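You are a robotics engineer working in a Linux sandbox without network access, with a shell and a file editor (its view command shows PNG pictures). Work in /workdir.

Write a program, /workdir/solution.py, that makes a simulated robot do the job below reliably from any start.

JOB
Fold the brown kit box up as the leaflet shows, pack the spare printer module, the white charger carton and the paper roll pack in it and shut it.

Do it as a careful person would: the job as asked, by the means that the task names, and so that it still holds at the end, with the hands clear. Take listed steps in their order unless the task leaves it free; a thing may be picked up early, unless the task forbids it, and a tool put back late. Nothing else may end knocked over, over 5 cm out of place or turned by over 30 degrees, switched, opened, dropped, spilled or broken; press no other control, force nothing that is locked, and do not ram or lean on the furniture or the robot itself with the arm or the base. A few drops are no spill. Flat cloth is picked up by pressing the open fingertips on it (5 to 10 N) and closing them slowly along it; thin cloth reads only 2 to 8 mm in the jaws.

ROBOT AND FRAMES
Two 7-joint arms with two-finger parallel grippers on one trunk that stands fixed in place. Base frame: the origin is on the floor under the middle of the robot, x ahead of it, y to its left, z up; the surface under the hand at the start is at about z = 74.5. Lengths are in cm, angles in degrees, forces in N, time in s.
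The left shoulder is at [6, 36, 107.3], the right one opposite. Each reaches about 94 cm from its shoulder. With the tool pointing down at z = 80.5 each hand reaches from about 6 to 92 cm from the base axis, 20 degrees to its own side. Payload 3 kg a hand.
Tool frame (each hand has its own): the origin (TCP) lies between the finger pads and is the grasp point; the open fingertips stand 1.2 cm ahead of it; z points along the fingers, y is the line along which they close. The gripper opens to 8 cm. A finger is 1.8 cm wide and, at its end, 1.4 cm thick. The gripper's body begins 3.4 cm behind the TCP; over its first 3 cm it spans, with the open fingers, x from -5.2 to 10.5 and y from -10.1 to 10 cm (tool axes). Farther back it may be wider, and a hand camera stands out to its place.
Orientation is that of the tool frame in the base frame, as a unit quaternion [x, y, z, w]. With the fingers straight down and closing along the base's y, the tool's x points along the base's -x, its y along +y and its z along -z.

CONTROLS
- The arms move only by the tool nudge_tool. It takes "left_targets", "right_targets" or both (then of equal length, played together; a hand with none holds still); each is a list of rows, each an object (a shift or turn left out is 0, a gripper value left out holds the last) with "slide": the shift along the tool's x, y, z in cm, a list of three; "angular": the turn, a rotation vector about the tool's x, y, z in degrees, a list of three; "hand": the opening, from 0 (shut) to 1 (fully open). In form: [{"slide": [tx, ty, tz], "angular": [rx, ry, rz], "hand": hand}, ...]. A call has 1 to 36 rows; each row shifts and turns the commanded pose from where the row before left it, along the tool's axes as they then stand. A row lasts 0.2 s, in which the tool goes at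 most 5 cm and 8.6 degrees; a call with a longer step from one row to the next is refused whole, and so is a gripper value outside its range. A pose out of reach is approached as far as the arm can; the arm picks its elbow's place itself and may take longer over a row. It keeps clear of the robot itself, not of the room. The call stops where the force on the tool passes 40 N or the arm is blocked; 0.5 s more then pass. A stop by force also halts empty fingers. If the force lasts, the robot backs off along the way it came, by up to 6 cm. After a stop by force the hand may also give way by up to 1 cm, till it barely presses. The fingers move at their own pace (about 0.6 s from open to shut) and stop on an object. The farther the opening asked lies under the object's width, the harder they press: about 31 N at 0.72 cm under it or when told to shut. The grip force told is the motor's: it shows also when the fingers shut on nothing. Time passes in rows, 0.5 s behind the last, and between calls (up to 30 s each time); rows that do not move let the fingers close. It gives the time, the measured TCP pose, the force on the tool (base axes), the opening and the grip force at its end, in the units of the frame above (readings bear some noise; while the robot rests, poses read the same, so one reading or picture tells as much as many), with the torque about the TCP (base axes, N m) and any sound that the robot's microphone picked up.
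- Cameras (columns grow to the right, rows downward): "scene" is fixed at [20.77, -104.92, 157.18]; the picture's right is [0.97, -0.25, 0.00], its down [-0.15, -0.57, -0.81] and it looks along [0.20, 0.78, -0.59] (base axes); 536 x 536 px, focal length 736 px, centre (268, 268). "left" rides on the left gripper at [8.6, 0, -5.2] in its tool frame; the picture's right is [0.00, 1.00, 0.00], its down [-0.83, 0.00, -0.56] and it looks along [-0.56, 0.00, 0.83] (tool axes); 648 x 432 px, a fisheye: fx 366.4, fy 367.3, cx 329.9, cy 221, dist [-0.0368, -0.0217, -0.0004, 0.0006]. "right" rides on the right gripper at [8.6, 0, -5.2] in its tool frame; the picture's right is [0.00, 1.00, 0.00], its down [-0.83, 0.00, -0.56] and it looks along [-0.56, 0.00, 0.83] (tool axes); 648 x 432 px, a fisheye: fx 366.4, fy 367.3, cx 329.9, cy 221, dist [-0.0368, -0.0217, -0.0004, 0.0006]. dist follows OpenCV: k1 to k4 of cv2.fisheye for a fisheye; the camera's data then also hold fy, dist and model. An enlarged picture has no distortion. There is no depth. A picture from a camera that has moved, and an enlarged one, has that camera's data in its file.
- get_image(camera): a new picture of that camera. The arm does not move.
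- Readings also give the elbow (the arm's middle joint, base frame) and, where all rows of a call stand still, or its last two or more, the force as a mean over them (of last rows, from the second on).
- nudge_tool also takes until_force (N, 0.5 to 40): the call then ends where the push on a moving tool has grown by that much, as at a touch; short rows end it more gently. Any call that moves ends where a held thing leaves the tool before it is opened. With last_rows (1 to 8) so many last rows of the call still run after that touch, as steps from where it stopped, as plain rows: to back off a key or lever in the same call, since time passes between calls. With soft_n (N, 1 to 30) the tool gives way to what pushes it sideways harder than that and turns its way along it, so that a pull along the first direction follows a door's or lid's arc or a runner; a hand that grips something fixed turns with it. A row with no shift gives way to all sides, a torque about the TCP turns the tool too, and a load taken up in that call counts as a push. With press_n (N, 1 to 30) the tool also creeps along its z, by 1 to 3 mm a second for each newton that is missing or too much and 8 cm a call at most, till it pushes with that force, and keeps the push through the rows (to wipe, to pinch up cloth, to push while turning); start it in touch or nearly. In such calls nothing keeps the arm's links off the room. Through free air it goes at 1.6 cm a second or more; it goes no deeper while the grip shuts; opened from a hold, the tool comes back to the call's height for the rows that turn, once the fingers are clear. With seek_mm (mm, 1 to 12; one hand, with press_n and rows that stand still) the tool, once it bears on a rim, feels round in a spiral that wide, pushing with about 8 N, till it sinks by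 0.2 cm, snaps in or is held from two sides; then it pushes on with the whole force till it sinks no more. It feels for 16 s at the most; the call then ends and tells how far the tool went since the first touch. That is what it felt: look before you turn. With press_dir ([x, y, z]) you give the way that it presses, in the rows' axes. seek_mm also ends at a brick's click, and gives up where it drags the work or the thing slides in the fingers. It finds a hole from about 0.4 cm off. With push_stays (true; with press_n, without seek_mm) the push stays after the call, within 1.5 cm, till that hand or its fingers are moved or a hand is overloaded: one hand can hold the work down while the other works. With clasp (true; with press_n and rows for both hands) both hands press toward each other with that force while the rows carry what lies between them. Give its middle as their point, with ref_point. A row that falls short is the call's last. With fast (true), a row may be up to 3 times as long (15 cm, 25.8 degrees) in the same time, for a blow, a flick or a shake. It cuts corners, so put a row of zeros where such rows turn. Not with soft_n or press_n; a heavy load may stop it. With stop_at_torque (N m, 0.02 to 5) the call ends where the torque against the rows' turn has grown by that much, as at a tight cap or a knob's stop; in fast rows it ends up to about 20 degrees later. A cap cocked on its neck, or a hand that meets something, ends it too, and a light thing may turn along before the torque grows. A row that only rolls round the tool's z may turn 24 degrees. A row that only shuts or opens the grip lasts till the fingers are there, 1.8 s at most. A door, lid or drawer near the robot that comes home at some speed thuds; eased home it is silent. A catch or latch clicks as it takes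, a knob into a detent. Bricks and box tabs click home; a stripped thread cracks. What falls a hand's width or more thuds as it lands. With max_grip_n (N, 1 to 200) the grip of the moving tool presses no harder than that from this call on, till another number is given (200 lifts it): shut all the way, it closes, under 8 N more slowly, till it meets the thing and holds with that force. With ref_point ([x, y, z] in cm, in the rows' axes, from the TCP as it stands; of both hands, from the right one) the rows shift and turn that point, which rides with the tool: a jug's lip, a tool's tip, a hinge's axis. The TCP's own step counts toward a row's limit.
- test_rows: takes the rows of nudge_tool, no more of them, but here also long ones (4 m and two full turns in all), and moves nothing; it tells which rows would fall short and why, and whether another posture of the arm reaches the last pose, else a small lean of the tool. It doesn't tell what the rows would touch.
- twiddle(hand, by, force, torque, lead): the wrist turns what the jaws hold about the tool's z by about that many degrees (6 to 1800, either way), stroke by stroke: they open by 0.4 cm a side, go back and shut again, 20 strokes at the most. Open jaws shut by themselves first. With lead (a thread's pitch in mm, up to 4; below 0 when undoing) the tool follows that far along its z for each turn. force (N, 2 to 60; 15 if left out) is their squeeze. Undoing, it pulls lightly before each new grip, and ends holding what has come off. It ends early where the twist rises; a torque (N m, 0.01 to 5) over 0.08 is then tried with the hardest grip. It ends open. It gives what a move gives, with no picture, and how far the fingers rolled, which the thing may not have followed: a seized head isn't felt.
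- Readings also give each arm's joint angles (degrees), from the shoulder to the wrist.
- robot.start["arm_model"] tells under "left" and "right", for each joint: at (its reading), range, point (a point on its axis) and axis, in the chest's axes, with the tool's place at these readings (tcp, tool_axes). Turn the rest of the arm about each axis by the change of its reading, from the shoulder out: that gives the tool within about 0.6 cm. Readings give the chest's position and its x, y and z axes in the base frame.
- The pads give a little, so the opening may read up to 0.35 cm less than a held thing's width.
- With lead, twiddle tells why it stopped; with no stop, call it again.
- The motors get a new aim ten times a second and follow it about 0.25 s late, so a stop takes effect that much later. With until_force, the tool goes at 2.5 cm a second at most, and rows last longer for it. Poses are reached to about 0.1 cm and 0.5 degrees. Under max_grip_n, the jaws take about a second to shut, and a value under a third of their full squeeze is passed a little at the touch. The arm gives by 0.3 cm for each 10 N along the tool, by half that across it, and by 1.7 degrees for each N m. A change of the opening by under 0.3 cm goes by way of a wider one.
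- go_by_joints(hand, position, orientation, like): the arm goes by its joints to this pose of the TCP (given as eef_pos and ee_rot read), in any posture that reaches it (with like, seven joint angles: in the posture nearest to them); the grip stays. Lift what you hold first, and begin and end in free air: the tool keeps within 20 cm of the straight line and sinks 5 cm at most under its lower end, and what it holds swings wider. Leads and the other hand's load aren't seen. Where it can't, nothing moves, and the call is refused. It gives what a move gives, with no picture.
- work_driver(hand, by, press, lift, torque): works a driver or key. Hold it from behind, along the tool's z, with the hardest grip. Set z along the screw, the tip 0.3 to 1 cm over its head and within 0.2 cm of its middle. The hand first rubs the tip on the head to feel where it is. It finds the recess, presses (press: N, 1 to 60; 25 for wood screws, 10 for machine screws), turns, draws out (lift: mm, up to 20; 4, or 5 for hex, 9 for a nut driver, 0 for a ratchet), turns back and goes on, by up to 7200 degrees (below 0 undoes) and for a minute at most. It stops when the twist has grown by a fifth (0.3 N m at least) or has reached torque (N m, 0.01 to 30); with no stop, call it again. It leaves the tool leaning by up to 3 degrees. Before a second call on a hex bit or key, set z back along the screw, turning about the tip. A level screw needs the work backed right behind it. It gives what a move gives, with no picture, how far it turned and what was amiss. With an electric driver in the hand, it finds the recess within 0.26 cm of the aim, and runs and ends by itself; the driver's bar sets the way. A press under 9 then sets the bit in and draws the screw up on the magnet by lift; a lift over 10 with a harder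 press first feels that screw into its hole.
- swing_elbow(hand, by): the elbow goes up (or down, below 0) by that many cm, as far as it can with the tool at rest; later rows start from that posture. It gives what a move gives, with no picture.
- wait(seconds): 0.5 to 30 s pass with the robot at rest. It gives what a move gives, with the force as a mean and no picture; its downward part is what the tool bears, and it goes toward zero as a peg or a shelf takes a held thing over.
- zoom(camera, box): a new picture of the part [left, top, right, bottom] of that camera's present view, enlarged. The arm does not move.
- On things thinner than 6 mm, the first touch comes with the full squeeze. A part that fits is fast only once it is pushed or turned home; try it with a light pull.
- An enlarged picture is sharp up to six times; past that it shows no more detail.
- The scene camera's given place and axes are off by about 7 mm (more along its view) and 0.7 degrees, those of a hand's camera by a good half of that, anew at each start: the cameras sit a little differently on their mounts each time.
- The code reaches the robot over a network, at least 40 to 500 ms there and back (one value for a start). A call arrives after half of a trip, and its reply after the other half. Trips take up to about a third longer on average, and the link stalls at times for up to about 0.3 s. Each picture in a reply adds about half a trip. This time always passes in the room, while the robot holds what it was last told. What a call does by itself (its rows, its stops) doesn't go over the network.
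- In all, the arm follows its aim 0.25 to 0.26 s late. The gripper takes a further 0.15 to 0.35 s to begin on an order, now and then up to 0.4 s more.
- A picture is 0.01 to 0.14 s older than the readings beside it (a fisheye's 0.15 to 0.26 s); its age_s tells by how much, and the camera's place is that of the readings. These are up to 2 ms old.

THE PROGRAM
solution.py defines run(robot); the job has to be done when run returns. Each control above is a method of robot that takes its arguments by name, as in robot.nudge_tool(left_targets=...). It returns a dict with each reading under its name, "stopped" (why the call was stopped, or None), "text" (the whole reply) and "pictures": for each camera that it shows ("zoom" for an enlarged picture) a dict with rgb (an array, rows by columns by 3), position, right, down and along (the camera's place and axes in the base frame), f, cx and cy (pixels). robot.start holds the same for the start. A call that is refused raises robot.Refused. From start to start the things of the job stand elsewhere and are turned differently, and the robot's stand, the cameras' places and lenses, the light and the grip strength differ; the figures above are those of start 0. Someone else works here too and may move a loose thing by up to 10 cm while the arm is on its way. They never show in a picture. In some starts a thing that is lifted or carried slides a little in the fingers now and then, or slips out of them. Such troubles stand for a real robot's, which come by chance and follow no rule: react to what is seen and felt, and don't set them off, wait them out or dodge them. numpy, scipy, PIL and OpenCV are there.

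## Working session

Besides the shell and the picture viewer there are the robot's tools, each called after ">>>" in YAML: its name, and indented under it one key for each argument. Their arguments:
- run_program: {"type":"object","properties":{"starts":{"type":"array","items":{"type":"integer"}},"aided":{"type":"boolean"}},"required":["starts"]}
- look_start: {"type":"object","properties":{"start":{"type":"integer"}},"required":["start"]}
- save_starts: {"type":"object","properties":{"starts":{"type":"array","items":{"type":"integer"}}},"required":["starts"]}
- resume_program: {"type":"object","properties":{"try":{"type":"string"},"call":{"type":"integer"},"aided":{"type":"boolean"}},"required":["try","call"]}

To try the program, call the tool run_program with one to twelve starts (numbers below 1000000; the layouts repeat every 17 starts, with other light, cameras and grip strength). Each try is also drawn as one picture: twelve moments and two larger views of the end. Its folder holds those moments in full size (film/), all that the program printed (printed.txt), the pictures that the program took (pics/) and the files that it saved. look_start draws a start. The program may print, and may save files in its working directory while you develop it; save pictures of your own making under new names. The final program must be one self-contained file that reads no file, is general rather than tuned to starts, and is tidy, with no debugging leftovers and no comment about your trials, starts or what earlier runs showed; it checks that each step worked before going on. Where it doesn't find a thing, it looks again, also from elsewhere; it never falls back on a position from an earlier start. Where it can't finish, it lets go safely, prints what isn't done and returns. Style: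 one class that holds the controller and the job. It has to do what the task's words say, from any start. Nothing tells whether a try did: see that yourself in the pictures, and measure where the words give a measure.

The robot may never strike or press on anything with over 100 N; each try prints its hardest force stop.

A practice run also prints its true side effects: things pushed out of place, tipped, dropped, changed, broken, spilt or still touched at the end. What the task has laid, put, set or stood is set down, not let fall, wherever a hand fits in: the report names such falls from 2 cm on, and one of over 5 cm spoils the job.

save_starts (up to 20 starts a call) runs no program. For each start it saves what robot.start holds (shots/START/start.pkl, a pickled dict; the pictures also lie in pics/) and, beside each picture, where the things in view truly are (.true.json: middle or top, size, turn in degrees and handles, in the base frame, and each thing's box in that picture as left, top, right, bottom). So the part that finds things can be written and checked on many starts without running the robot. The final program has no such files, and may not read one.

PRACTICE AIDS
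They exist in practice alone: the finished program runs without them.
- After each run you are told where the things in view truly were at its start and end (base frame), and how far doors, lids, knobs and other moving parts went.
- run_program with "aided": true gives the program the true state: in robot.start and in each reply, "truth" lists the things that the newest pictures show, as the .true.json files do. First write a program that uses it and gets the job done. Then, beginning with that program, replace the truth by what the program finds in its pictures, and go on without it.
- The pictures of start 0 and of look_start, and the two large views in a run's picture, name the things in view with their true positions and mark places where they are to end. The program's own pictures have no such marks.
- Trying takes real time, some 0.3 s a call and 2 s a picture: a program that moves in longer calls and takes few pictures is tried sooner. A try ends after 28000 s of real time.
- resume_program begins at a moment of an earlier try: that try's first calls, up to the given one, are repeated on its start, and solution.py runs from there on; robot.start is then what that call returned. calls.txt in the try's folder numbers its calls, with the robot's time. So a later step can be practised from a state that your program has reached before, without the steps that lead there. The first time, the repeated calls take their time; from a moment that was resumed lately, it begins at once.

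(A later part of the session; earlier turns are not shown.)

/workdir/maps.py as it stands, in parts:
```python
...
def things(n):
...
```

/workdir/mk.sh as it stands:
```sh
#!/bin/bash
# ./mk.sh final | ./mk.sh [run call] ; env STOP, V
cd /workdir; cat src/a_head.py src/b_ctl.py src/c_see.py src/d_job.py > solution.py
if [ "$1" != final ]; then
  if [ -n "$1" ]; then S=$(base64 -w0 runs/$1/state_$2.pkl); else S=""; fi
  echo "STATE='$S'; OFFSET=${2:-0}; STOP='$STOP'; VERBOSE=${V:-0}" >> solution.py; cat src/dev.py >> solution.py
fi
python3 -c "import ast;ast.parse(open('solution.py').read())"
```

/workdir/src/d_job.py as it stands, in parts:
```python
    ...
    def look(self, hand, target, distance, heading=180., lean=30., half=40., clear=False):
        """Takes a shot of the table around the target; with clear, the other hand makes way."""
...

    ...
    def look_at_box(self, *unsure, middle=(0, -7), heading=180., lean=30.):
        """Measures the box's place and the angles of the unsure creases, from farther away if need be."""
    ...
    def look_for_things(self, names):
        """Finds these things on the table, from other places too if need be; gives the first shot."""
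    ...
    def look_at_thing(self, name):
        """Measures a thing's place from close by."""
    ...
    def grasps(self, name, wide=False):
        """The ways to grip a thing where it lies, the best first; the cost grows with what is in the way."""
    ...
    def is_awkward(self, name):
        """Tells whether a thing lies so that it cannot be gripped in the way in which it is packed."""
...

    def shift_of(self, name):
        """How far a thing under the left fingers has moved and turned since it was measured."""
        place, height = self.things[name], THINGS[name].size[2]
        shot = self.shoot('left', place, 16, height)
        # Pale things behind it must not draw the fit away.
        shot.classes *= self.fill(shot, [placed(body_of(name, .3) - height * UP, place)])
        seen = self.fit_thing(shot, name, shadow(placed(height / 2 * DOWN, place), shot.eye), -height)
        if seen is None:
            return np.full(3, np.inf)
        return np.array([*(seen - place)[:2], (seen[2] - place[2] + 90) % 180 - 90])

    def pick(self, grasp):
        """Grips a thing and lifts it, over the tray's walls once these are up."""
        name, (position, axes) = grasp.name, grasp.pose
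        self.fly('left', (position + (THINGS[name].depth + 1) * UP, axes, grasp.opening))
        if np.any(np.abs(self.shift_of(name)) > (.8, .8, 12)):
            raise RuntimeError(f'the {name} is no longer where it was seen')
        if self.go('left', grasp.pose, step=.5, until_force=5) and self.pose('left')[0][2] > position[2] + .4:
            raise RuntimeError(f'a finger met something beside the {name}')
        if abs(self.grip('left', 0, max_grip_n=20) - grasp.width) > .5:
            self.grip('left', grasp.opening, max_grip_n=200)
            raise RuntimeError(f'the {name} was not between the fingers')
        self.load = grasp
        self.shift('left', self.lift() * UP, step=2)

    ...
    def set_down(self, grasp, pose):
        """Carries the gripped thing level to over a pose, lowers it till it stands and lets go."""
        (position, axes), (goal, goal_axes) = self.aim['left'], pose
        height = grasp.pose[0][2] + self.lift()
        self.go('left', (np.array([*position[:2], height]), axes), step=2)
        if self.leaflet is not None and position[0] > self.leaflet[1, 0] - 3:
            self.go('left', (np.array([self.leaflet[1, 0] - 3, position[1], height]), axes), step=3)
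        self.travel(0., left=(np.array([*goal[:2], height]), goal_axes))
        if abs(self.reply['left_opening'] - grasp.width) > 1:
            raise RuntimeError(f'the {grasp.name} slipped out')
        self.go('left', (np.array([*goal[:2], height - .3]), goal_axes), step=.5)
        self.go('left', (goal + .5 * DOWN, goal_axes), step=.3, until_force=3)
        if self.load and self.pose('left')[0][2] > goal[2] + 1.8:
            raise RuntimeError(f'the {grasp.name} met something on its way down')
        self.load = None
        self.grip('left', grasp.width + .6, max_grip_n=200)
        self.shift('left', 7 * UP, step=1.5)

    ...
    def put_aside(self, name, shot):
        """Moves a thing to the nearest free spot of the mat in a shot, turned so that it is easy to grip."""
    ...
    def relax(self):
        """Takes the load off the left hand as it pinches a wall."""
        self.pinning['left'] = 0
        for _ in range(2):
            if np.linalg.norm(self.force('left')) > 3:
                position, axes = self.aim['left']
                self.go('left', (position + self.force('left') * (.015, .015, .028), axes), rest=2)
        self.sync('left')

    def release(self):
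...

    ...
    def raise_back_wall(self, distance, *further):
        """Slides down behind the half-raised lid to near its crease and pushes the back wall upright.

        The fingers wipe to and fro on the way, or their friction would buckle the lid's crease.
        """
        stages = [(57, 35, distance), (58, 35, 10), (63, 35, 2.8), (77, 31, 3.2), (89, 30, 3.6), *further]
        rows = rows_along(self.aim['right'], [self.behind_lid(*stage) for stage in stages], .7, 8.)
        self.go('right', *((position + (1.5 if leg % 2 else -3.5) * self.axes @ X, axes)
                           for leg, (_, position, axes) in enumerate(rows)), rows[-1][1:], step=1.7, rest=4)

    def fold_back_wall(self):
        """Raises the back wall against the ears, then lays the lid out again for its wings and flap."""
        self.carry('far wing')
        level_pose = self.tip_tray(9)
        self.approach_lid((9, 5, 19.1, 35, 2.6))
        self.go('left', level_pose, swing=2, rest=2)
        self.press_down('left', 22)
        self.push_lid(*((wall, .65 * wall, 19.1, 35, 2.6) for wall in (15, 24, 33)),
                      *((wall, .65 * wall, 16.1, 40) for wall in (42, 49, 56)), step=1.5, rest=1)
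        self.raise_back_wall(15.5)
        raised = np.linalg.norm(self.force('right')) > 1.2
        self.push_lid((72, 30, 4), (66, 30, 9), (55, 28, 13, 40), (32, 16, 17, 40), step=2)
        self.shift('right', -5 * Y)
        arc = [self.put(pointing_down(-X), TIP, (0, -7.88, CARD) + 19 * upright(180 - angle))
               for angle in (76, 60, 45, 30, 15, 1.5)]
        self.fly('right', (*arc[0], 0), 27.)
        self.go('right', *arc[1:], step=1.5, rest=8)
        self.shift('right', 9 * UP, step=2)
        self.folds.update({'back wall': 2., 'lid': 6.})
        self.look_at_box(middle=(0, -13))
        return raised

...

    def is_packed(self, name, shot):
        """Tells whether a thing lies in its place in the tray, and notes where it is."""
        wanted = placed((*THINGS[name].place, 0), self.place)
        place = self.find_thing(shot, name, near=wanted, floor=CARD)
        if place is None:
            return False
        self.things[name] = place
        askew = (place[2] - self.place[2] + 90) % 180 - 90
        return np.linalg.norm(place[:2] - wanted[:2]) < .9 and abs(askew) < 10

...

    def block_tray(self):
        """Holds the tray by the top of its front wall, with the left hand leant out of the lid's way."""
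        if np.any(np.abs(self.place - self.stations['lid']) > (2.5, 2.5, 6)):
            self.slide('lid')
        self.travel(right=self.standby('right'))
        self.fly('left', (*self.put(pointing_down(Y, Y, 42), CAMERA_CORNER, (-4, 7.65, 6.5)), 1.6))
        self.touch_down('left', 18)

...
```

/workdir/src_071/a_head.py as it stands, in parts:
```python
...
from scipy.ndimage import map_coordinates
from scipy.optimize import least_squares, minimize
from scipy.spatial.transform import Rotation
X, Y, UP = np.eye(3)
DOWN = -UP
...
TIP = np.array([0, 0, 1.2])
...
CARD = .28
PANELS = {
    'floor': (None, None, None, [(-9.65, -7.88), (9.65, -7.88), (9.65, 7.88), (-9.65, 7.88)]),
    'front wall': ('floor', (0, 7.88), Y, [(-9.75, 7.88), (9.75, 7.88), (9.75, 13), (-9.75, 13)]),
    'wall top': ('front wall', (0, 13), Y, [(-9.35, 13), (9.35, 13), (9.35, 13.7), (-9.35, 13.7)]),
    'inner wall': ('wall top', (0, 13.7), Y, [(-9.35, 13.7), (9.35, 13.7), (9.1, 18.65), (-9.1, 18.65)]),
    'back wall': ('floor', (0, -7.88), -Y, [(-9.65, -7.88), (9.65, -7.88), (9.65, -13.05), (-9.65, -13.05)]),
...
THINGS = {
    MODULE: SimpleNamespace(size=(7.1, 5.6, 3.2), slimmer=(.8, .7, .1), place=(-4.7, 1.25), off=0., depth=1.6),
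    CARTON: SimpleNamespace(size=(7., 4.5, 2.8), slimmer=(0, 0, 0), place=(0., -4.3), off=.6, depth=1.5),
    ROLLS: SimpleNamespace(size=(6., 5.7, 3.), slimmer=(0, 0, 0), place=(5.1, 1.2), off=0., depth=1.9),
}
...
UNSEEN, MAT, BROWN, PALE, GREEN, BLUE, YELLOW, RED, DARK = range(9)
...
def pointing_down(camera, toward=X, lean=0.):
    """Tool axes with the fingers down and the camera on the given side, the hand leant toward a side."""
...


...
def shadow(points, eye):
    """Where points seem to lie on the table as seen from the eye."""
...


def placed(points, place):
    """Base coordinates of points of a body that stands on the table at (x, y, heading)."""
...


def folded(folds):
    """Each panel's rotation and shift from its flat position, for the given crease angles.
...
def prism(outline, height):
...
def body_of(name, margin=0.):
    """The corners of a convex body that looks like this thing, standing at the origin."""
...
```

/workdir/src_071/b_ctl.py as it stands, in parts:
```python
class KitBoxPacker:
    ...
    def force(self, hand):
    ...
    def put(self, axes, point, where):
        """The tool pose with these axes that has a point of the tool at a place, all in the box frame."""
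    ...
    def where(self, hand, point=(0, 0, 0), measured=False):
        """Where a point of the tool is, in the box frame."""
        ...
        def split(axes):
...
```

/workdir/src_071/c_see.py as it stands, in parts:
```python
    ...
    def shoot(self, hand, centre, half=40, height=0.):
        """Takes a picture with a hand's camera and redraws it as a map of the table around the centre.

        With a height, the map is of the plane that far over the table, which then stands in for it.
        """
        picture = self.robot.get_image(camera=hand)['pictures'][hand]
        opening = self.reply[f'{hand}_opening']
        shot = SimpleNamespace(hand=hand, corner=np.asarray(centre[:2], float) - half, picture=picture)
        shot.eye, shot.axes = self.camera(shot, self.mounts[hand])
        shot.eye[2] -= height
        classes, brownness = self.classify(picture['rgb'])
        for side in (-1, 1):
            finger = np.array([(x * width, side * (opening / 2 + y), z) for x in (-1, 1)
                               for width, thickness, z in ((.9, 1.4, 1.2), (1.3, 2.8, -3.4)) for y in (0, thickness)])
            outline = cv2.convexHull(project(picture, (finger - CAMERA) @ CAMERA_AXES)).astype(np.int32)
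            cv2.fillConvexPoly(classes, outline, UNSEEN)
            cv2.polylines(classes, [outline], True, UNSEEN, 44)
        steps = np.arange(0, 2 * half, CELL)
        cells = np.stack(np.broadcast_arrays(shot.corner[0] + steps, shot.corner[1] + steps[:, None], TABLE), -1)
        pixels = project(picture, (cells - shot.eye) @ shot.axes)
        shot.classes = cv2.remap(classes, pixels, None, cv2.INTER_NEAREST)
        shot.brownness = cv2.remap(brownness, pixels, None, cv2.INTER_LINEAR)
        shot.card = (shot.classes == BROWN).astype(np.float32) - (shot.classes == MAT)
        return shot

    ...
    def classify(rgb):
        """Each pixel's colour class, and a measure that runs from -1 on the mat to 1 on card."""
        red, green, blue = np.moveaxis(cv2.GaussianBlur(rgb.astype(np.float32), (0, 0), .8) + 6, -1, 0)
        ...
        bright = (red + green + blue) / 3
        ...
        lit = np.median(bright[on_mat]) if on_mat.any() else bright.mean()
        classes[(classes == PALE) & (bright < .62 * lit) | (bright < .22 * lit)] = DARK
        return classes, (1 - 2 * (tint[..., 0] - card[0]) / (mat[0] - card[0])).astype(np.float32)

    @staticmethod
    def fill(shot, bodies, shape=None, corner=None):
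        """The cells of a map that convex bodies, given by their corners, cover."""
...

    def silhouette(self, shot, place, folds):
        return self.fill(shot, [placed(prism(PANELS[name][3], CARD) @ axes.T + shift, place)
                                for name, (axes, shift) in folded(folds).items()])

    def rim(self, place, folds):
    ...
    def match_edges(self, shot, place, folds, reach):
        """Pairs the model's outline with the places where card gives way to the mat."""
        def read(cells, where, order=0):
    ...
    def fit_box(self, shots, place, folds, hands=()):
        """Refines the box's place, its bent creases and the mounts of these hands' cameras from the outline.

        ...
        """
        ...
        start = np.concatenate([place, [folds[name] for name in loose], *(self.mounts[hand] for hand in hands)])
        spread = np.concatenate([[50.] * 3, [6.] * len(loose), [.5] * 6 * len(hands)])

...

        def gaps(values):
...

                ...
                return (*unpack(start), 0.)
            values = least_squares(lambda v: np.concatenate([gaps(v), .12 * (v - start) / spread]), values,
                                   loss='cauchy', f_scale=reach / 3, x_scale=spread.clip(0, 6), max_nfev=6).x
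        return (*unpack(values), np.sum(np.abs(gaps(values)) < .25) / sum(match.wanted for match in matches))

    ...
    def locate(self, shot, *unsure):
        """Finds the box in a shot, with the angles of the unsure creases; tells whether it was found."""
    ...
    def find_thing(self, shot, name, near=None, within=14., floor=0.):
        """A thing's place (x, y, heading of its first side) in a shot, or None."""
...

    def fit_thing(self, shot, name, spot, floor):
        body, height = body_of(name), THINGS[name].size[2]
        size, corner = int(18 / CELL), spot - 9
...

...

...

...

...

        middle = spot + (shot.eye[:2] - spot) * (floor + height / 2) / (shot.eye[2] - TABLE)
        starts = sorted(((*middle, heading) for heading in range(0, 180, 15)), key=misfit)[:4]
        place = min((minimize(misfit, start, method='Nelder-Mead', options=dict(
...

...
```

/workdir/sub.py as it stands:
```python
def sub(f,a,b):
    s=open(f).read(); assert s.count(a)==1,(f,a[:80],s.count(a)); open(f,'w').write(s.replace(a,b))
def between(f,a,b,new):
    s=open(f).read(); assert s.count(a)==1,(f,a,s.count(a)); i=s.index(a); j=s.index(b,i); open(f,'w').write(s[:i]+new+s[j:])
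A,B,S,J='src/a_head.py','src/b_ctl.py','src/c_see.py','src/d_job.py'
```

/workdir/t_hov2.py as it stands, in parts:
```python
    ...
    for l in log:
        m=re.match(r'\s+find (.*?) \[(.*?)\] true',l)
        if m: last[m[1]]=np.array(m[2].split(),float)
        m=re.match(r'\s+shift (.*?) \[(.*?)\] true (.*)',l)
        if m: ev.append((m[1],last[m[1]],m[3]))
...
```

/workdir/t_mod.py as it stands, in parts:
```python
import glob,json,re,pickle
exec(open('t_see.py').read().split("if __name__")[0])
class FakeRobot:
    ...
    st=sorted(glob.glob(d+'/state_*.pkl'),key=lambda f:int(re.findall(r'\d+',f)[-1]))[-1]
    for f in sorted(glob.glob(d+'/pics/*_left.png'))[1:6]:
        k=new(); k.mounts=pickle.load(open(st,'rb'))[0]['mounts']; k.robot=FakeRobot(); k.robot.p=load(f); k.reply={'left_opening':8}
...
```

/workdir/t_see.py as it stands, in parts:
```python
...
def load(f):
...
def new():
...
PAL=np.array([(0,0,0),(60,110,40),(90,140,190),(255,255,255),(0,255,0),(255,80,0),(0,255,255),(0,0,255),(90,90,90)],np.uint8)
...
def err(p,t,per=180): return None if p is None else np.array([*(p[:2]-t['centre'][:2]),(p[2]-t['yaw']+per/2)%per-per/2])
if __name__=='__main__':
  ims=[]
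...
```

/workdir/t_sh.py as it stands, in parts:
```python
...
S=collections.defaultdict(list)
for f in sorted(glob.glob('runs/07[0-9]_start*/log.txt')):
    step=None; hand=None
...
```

```bash
cd /workdir; cp -r src src_072; cat > e.py <<'E'
exec(open('sub.py').read())
sub(S,"""        classes[(classes == PALE) & (bright < .62 * lit) | (bright < .22 * lit)] = DARK
        return classes, (1 - 2 * (tint[..., 0] - card[0]) / (mat[0] - card[0])).astype(np.float32)
""","""        brownness = (1 - 2 * (tint[..., 0] - card[0]) / (mat[0] - card[0])).astype(np.float32)
        near_mat, near_card = (cv2.dilate(np.uint8(classes == kind), np.ones((7, 7))) > 0 for kind in (MAT, BROWN))
        blurred = (classes == PALE) & near_mat & near_card  # where the two mix, they look grey
        classes[blurred] = np.where(brownness[blurred] > 0, BROWN, MAT)
        classes[(classes == PALE) & (bright < .62 * lit) | (bright < .22 * lit)] = DARK
        return classes, brownness
""")
sub(S,"""    def silhouette(self, shot, place, folds):
        return self.fill(shot, [placed(prism(PANELS[name][3], CARD) @ axes.T + shift, place)
                                for name, (axes, shift) in folded(folds).items()])
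""","""    def silhouette(self, shot, place, folds, panels=PANELS, floor=0.):
        return self.fill(shot, [placed(prism(PANELS[name][3], CARD) @ axes.T + shift + floor * UP, place)
                                for name, (axes, shift) in folded(folds).items() if name in panels])
""")
sub(S,"""    def fit_thing(self, shot, name, spot, floor):
""","""    def fit_thing(self, shot, name, spot, floor, headings=range(0, 180, 15)):
        \"\"\"The place at which a thing, seen about a spot of the map, covers its own colours best, or None.\"\"\"
""")
sub(S,"for heading in range(0, 180, 15)), key=misfit)","for heading in headings), key=misfit)")
sub(J,"""        # Pale things behind it must not draw the fit away.
        shot.classes *= self.fill(shot, [placed(body_of(name, .3) - height * UP, place)])
        seen = self.fit_thing(shot, name, shadow(placed(height / 2 * DOWN, place), shot.eye), -height)
""","""        # Neither pale things behind it nor the tray's walls before it must draw the fit away.
        shot.classes *= self.fill(shot, [placed(body_of(name, .3) - height * UP, place)])
        shot.card *= 1 - self.silhouette(shot, self.place, self.folds, ('near side', 'far side', 'front wall'), -height)
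        seen = self.fit_thing(shot, name, shadow(placed(height / 2 * DOWN, place), shot.eye), -height, place[2:])
""")
sub(J,"""self.force('left') * (.015, .015, .028), axes), rest=2)""","""self.force('left') * (.015, .015, .028), axes), rest=2, until_force=40)""")
sub(J,"""rows[-1][1:], step=1.7, rest=4)""","""rows[-1][1:], step=1.7, rest=6)""")
sub(J,"""self.force('right')) > 1.2""","""self.force('right')) > .6""")
between(J,"    def is_packed(self","    def block_tray",'''    def is_packed(self, name):
        """Tells whether a thing was last seen in its place in the tray."""
        place, wanted = self.things[name], placed((*THINGS[name].place, 0), self.place)
        askew = (place[2] - self.place[2] + 90) % 180 - 90
        return np.linalg.norm(place[:2] - wanted[:2]) < .9 and abs(askew) < 10

    def pack(self, name):
        thing = THINGS[name]
        if self.holding:
            self.release()
            self.look_at_box()
        self.look_at_thing(name)
        if self.is_packed(name):
            return True
        if self.is_awkward(name):
            self.put_aside(name, self.look_for_things([name]))
            self.look_at_thing(name)
        grasp = self.grasps(name)[0]
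        self.pick(grasp)
        tip = (thing.place[0] + thing.off, thing.place[1], CARD + thing.size[2] - thing.depth)
        self.set_down(grasp, self.put(pointing_down(-X), TIP, tip))
        self.things[name] = np.array([*placed((*thing.place, 0), self.place)[:2], self.place[2]])
        shot = self.look('left', self.place, 32)
        if not self.locate(shot):
            self.look_at_box()
        place = self.find_thing(shot, name, near=self.things[name], floor=CARD)
        if place is None:
            return False
        self.things[name] = place
        return self.is_packed(name)

''')
E
python3 e.py; cat > t_hov.py <<'E'
import glob,json,re,pickle
exec(open('t_see.py').read().split("if __name__")[0])
J=open('src/d_job.py').read(); exec('class K(K):\n'+J[J.index('    def shift_of'):J.index('    def pick(')])
class FakeRobot:
    def get_image(s,camera): return {'pictures':{camera:s.p}}
R=[]
for d in sorted(glob.glob('runs/069_start*')+glob.glob('runs/07*_start*')):
    ev=[]; last={}; box=None; n=0; 
    for l in open(d+'/log.txt'):
        m=re.match(r'== .* at (\d+)',l)
        if m: n=m[1]
        m=re.match(r'\s+locate True \[(.*?)\]',l)
        if m: box=np.array(m[1].split(),float)
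        m=re.match(r'\s+find (.*?) \[(.*?)\] true',l)
        if m and m[1] in THINGS: last[m[1]]=np.array(m[2].split(),float)
        m=re.match(r'\s+shift (.*?) \[(.*?)\] true (.*)',l)
        if m: ev.append((m[1],last[m[1]],m[3],n,box,m[2]))
    fs=[f for f in sorted(glob.glob(d+'/pics/*_left.png')) if json.load(open(f[:-4]+'.json'))['position'][2]<88]
    if len(fs)!=len(ev): print('skip',d,len(fs),len(ev)); continue
    for f,(name,place,tr,n,box,old) in zip(fs,ev):
        k=new(); k.__dict__.update(pickle.load(open(f'{d}/state_{n}.pkl','rb'))[0]); k.robot=FakeRobot(); k.robot.p=load(f); k.reply={'left_opening':min(8,THINGS[name].size[1]+1.6)}
        if box is not None: k.place=box
        k.things[name]=place
        s=k.shift_of(name); R.append(s)
        if np.any(np.abs(s)>(.45,.45,6)): print(d[5:],f[-12:-9],name[:7],s,'old',old,tr[7:22])
        else:
            out=[]
            for dp in [(1.5,0,0),(-1.5,0,0),(0,1.5,0),(0,-1.5,0),(0,0,25)]:
                k.things[name]=place+dp; out.append(np.any(np.abs(k.shift_of(name))>(.8,.8,12)))
            if not all(out): print('   missed',d[5:],f[-12:-9],name[:7],np.array(out,int))
print(len(R))
E
time python3 t_hov.py
```

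```text
069_start6 046 printer [inf inf inf] old inf inf inf [-4.71,  9.53])
070_start11 043 printer [-0.05 -0.49 -0.08] old -0.02 -0.47  1.38 [-0.53,  0.02])
070_start8 356 charger [inf inf inf] old inf inf inf [3.48, 4.51])]
   missed 070_start9 322 printer [1 1 0 1 1]
   missed 070_start9 339 charger [0 1 1 1 1]
   missed 071_start13 343 printer [1 1 1 0 1]
   missed 071_start15 349 printer [0 1 1 1 1]
071_start6 047 printer [ 0.57  0.05 -1.27] old  0.46  0.05 -1.14 [-0.16,  0.32])
   missed 072_start17 022 printer [1 1 1 0 1]
   missed 072_start20 340 paper r [1 1 0 1 1]
072_start22 316 printer [inf inf inf] old inf inf inf [ 5.5 , -3.74])
   missed 072_start30 043 printer [1 1 0 1 1]
   missed 072_start30 059 printer [1 1 0 1 1]
90
real	0m32.271s
user	0m30.870s
sys	0m1.340s
```

```bash
cd /workdir; python3 t_22.py; sed -n 340,352p runs/072_start30/log.txt | cut -c1-150; cat t_find.py | head -40
```

```text
[51.04 -1.9  -3.89] 0.3128205128205128 92.01600707257028
[49.99 -1.79 -4.17] 0.12727272727272726 92.0
   locate True [50.28 -1.79 -3.26] share 1.00 fw=91 bw=3 l=1 f=62 ns=91 nw=95 nbe=85 nfe=90 fs=90 fw=94 fbe=84 ffe=89
   #278 the near wing  [-0.02 -0.09 -0.26] 95 | fw=90 iw=95 lbe=84 lfe=90 llw=93 ls=90 l=4 lf=58 rbe=89 rfe=90 rlw=93 rs=91 wt=86
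== pack the printer module at 278
#279 717 relax:1124<release:1128 l[-5.08  7.64  2.86] F[ 1.5 -0.3  9.3] o0.92 box[0.  0.1 0.2] 0 fw=90 iw=95 lbe=84 lfe=90 llw=93 ls=90 l=4 lf=58 rbe=
#280 719 relax:1124<release:1128 l[-5.18  7.7   2.87] F[ 1.3 -0.2  5.6] o0.92 box[-0.2  0.1  0.2] -1 fw=90 iw=95 lbe=84 lfe=90 llw=93 ls=90 l=4 lf=58 
#281 722 grip:296<release:1129 l[-5.22  7.7   2.87] F[ 0.1 -0.1  0.3] o3.2 box[-0.3  0.1  0.1] -1 fw=90 iw=94 lbe=84 lfe=90 llw=93 ls=90 l=4 lf=58 rbe
#282 725 look:675<look_at_box:686 l[-7.93 31.43 25.74] F[ 0.   0.7 -0.1] o3.2 r[ 2.17 -6.98 29.  ] F[-0.1 -0.1  0.2] o8.0 box[-0.3  0.1  0.1] -1 fw=90
#283 0 shoot:393<look:677 
   locate False [50.28 -1.79 -3.26] share 0.45 fw=91 bw=3 l=1 f=62 ns=91 nw=95 nbe=85 nfe=90 fs=90 fw=94 fbe=84 ffe=89
#284 730 look:675<look_at_box:686 l[-8.32 31.4  26.06] F[ 0.  -0.3 -0. ] o3.2 r[ 1.14 -5.97 37.16] F[-0.3 -0.2  0.3] o8.0 box[-0.3  0.1  0.1] -1 fw=90
#285 0 shoot:393<look:677 
   locate True [49.94 -1.88 -4.02] share 1.00 fw=91 bw=5 l=-1 f=62 ns=91 nw=95 nbe=85 nfe=90 fs=90 fw=94 fbe=84 ffe=89
#286 735 look:675<look_at_thing:748 l[13.47 16.08 18.21] F[-0.1  0.3 -0.1] o7.99 r[ -2.45 -46.38  25.91] F[ 0.1 -0.7  0.1] o8.0 box[0.  0.2 0.1] 0 fw=
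import glob,json,re,pickle
exec(open('t_see.py').read().split("if __name__")[0])
class FakeRobot:
    def get_image(s,camera): return {'pictures':{camera:s.p}}
ims=[]
for n in (8,11):
    d=f'runs/069_start{n}'
    st=sorted(glob.glob(d+'/state_*.pkl'),key=lambda f:int(re.findall(r'\d+',f)[-1]))[-1]
    for f,t in zip(sorted(glob.glob(d+'/pics/*_left.png'))[4:7],((52, 14),(58, 0),(50, 26))):
        k=new(); k.__dict__.update(pickle.load(open(st,'rb'))[0]); k.robot=FakeRobot(); k.robot.p=load(f); k.reply={'left_opening':8}
        shot=k.shoot('left',t); print(f,k.robot.p['position'],[k.find_thing(shot,m) for m in THINGS])
        ims.append(cv2.hconcat([cv2.resize(PAL[shot.classes],(256,256),interpolation=cv2.INTER_AREA),cv2.resize(k.robot.p['rgb'][...,::-1].copy(),(384,256))]))
cv2.imwrite('pics/v.png',cv2.vconcat([cv2.hconcat([ims[a],ims[b]]) for a,b in ((0,1),(3,4))]))
```

```bash
cd /workdir; cat > t_22.py <<'E'
import pickle
exec(open('t_see.py').read().split("if __name__")[0])
class FakeRobot:
    def get_image(s,camera): return {'pictures':{camera:s.p}}
d='runs/072_start22'
st=pickle.load(open(d+'/state_244.pkl','rb'))[0]
k=new(); k.__dict__.update(st); k.robot=FakeRobot()
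k.folds['near wing']=92
ims=[]
for f in ('287','304','306'):
    k.robot.p=load(d+f'/pics/{f}_right.png'); k.reply={'right_opening':8}
    shot=k.shoot('right',placed((0,-16,0),k.place),40)
    for reach in (1.6,1,.6,.3):
        m=k.match_edges(shot,k.place,k.folds,reach); print(f,reach,len(m.index),m.wanted)
    c,b=k.classify(k.robot.p['rgb'])
    rgb=k.robot.p['rgb']
    red, green, blue = np.moveaxis(cv2.GaussianBlur(rgb.astype(np.float32), (0, 0), .8) + 6, -1, 0)
    tint = np.stack([(green - red) / (green + red), (green - blue) / (green + blue)], -1)
    print('mat',np.median(tint[c==MAT],0),'card',np.median(tint[c==BROWN],0))
    if f=='304':
        for y in range(116,140): print(y,rgb[y,400],c[y,400],'%.2f'%b[y,400],tint[y,400])
    ims.append(cv2.hconcat([cv2.resize(PAL[c][100:244,160:400],(600,360),interpolation=0),cv2.resize(rgb[100:244,160:400,::-1].copy(),(600,360),interpolation=0)]))
cv2.imwrite('pics/v.png',cv2.vconcat(ims[:2]))
E
python3 t_22.py
```

```text
287 1.6 187 204
287 1 186 204
287 0.6 186 204
287 0.3 185 204
mat [0.2  0.08] card [-0.08  0.13]
304 1.6 213 215
304 1 197 215
304 0.6 164 215
304 0.3 80 215
mat [0.2  0.08] card [-0.08  0.13]
116 [ 79 118 101] 1 -0.92 [0.19 0.07]
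117 [ 78 117 100] 1 -0.94 [0.19 0.07]
118 [ 77 116  99] 1 -0.94 [0.19 0.07]
119 [ 77 116  99] 1 -0.93 [0.19 0.07]
120 [ 77 115  98] 1 -0.91 [0.18 0.07]
121 [ 79 116 100] 1 -0.89 [0.18 0.07]
122 [ 78 115  98] 1 -0.89 [0.18 0.07]
123 [ 77 114  98] 1 -0.90 [0.18 0.07]
124 [ 77 114  97] 1 -0.91 [0.18 0.08]
125 [ 76 114  96] 1 -0.91 [0.18 0.08]
126 [ 76 114  96] 1 -0.90 [0.18 0.08]
127 [ 76 113  96] 1 -0.89 [0.18 0.08]
128 [ 77 114  98] 1 -0.87 [0.18 0.07]
129 [ 77 113  97] 1 -0.85 [0.18 0.07]
130 [ 77 111  96] 1 -0.82 [0.17 0.07]
131 [ 75 108  94] 1 -0.80 [0.17 0.07]
132 [ 74 106  91] 1 -0.77 [0.16 0.07]
133 [ 73 103  89] 1 -0.70 [0.15 0.07]
134 [ 75 101  86] 1 -0.48 [0.12 0.08]
135 [ 90 105  87] 1 -0.07 [0.07 0.09]
136 [119 119  96] 2 0.40 [0.  0.1]
137 [149 134 107] 2 0.72 [-0.05  0.11]
138 [158 135 106] 2 0.90 [-0.07  0.11]
139 [156 131 101] 2 0.99 [-0.08  0.12]
306 1.6 219 220
306 1 218 220
306 0.6 159 220
306 0.3 44 220
mat [0.19 0.07] card [-0.08  0.13]
```

View /workdir/pics/v.png

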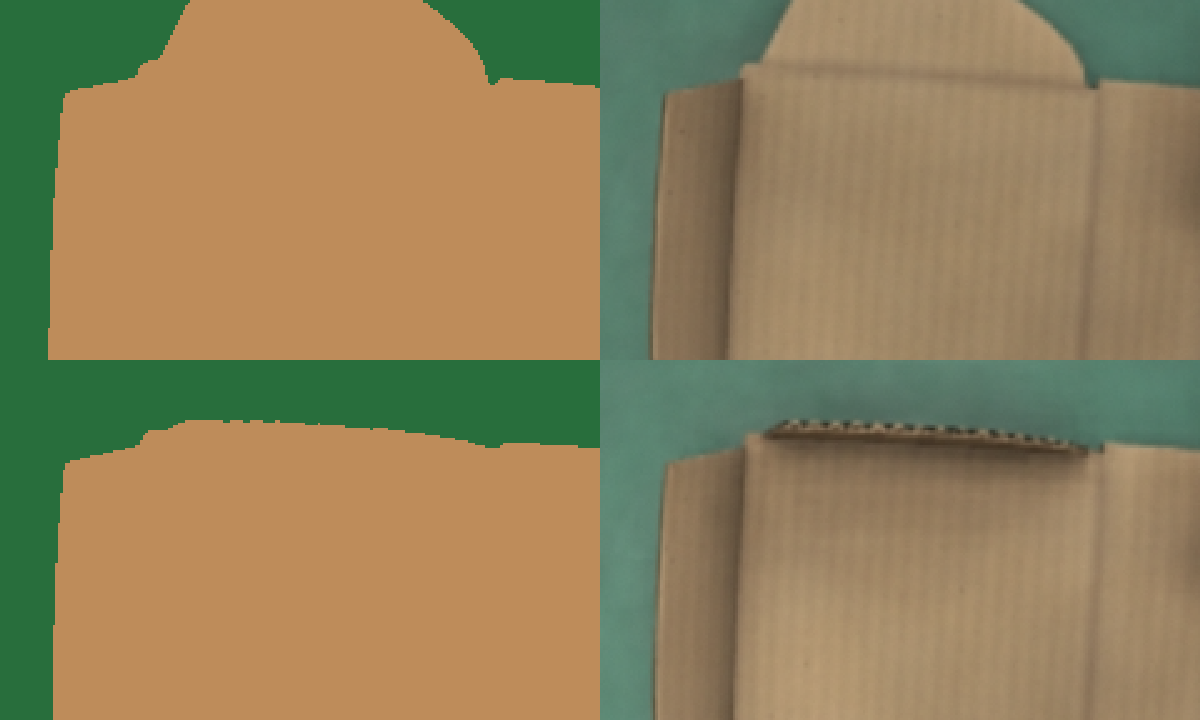

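```bash
cd /workdir; python3 -c "import scipy;print(scipy.__version__)"; cp src/c_see.py /tmp/c_see_blur.py; cat > e.py <<'E'
exec(open('sub.py').read())
sub(S,"""            values = least_squares(lambda v: np.concatenate([gaps(v), .12 * (v - start) / spread]), values,
                                   loss='cauchy', f_scale=reach / 3, x_scale=spread.clip(0, 6), max_nfev=6).x
""","""            for _ in range(2):
                gap, slopes = gaps(values), approx_fprime(values, gaps, .001)
                weighted = slopes.T / (1 + (3 * gap / reach) ** 2)
                values = values - np.linalg.solve(weighted @ slopes + np.diag(stiffness),
                                                  weighted @ gap + stiffness * (values - start))
""")
sub(S,"spread = np.concatenate([[50.] * 3, [6.] * len(loose), [.5] * 6 * len(hands)])","stiffness = (.12 / np.concatenate([[50.] * 3, [6.] * len(loose), [.5] * 6 * len(hands)])) ** 2")
sub(A,"import least_squares, minimize","import approx_fprime, minimize")
E
python3 e.py; cat > t_fit.py <<'E'
import glob,json,re,pickle,time,sys
import numpy as np
def cls(a,c):
    g={}; exec(open(a).read()+'class K:\n'+open(c).read(),g); return g
V={'old':cls('src_072/a_head.py','src_072/c_see.py'),'new':cls('src/a_head.py','src/c_see.py')}
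exec(open('t_see.py').read().split("if __name__")[0])
class FakeRobot:
    def get_image(s,camera): return {'pictures':{camera:s.p}}
names=[n for n in PANELS if n!='floor']
rng=np.random.default_rng(0); R={v:[] for v in V}
for d in sorted(glob.glob('runs/07[012]_start*')):
    if 'start13' in d and '070' in d: continue
    pics=[f for f in sorted(glob.glob(d+'/pics/*_[lr]*.png')) if '/000' not in f]; i=-1
    mounts=pickle.load(open(sorted(glob.glob(d+'/state_*.pkl'),key=lambda f:int(re.findall(r'\d+',f)[-1]))[-1],'rb'))[0]['mounts']
    for l in open(d+'/log.txt'):
        if ' shoot:' in l: i+=1
        m=re.match(r'\s+locate True \[(.*?)\] share ([\d.]+) ?(.*)',l)
        if not m or float(m[2])<.9 or rng.random()>.3: continue
        place=np.array(m[1].split(),float); folds=dict.fromkeys(names,0.); it=iter(names)
        for tok in m[3].split():
            a,v=tok.split('=')
            for n in it:
                if ''.join(w[0] for w in n.split())==a: folds[n]=float(v) or .1; break
        hand='left' if 'left' in pics[i] else 'right'
        dp=rng.uniform(-1,1,3)*(.9,.9,3); df={n:v+rng.uniform(-5,5)*(v!=0) for n,v in folds.items()}
        for v,g in V.items():
            k=g['K'](); k.__dict__.update(new().__dict__); k.mounts=mounts; k.robot=FakeRobot(); k.robot.p=load(pics[i]); k.reply={hand+'_opening':8}
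            shot=k.shoot(hand,placed((0,-7,0),place)); t=time.time()
            p,f,_,s=k.fit_box([shot],place+dp,df); R[v].append([*np.abs(p-place),s,time.time()-t])
        if R['new'][-1][3]<.9: print(pics[i],np.array(R['old'][-1]),np.array(R['new'][-1]),m[2])
for v in V:
    r=np.array(R[v]); print(v,len(r),'med',np.median(r,0),'p95',np.percentile(r,95,0),'fail',np.sum(r[:,3]<.85))
E
time python3 t_fit.py
```

```text
1.16.1
runs/072_start19/pics/361_left.png [0.12 0.27 0.05 0.57 0.15] [0.   0.12 0.27 0.8  0.12] 1.00
old 109 med [0.01 0.   0.02 0.97 0.13] p95 [0.27 0.41 0.62 1.   0.22] fail 29
new 109 med [0.   0.01 0.01 1.   0.09] p95 [0.02 0.04 0.04 1.   0.12] fail 1
real	0m45.847s
user	0m43.760s
sys	0m2.549s
```

```bash
cd /workdir; ./mk.sh
```

```text
(no output)
```

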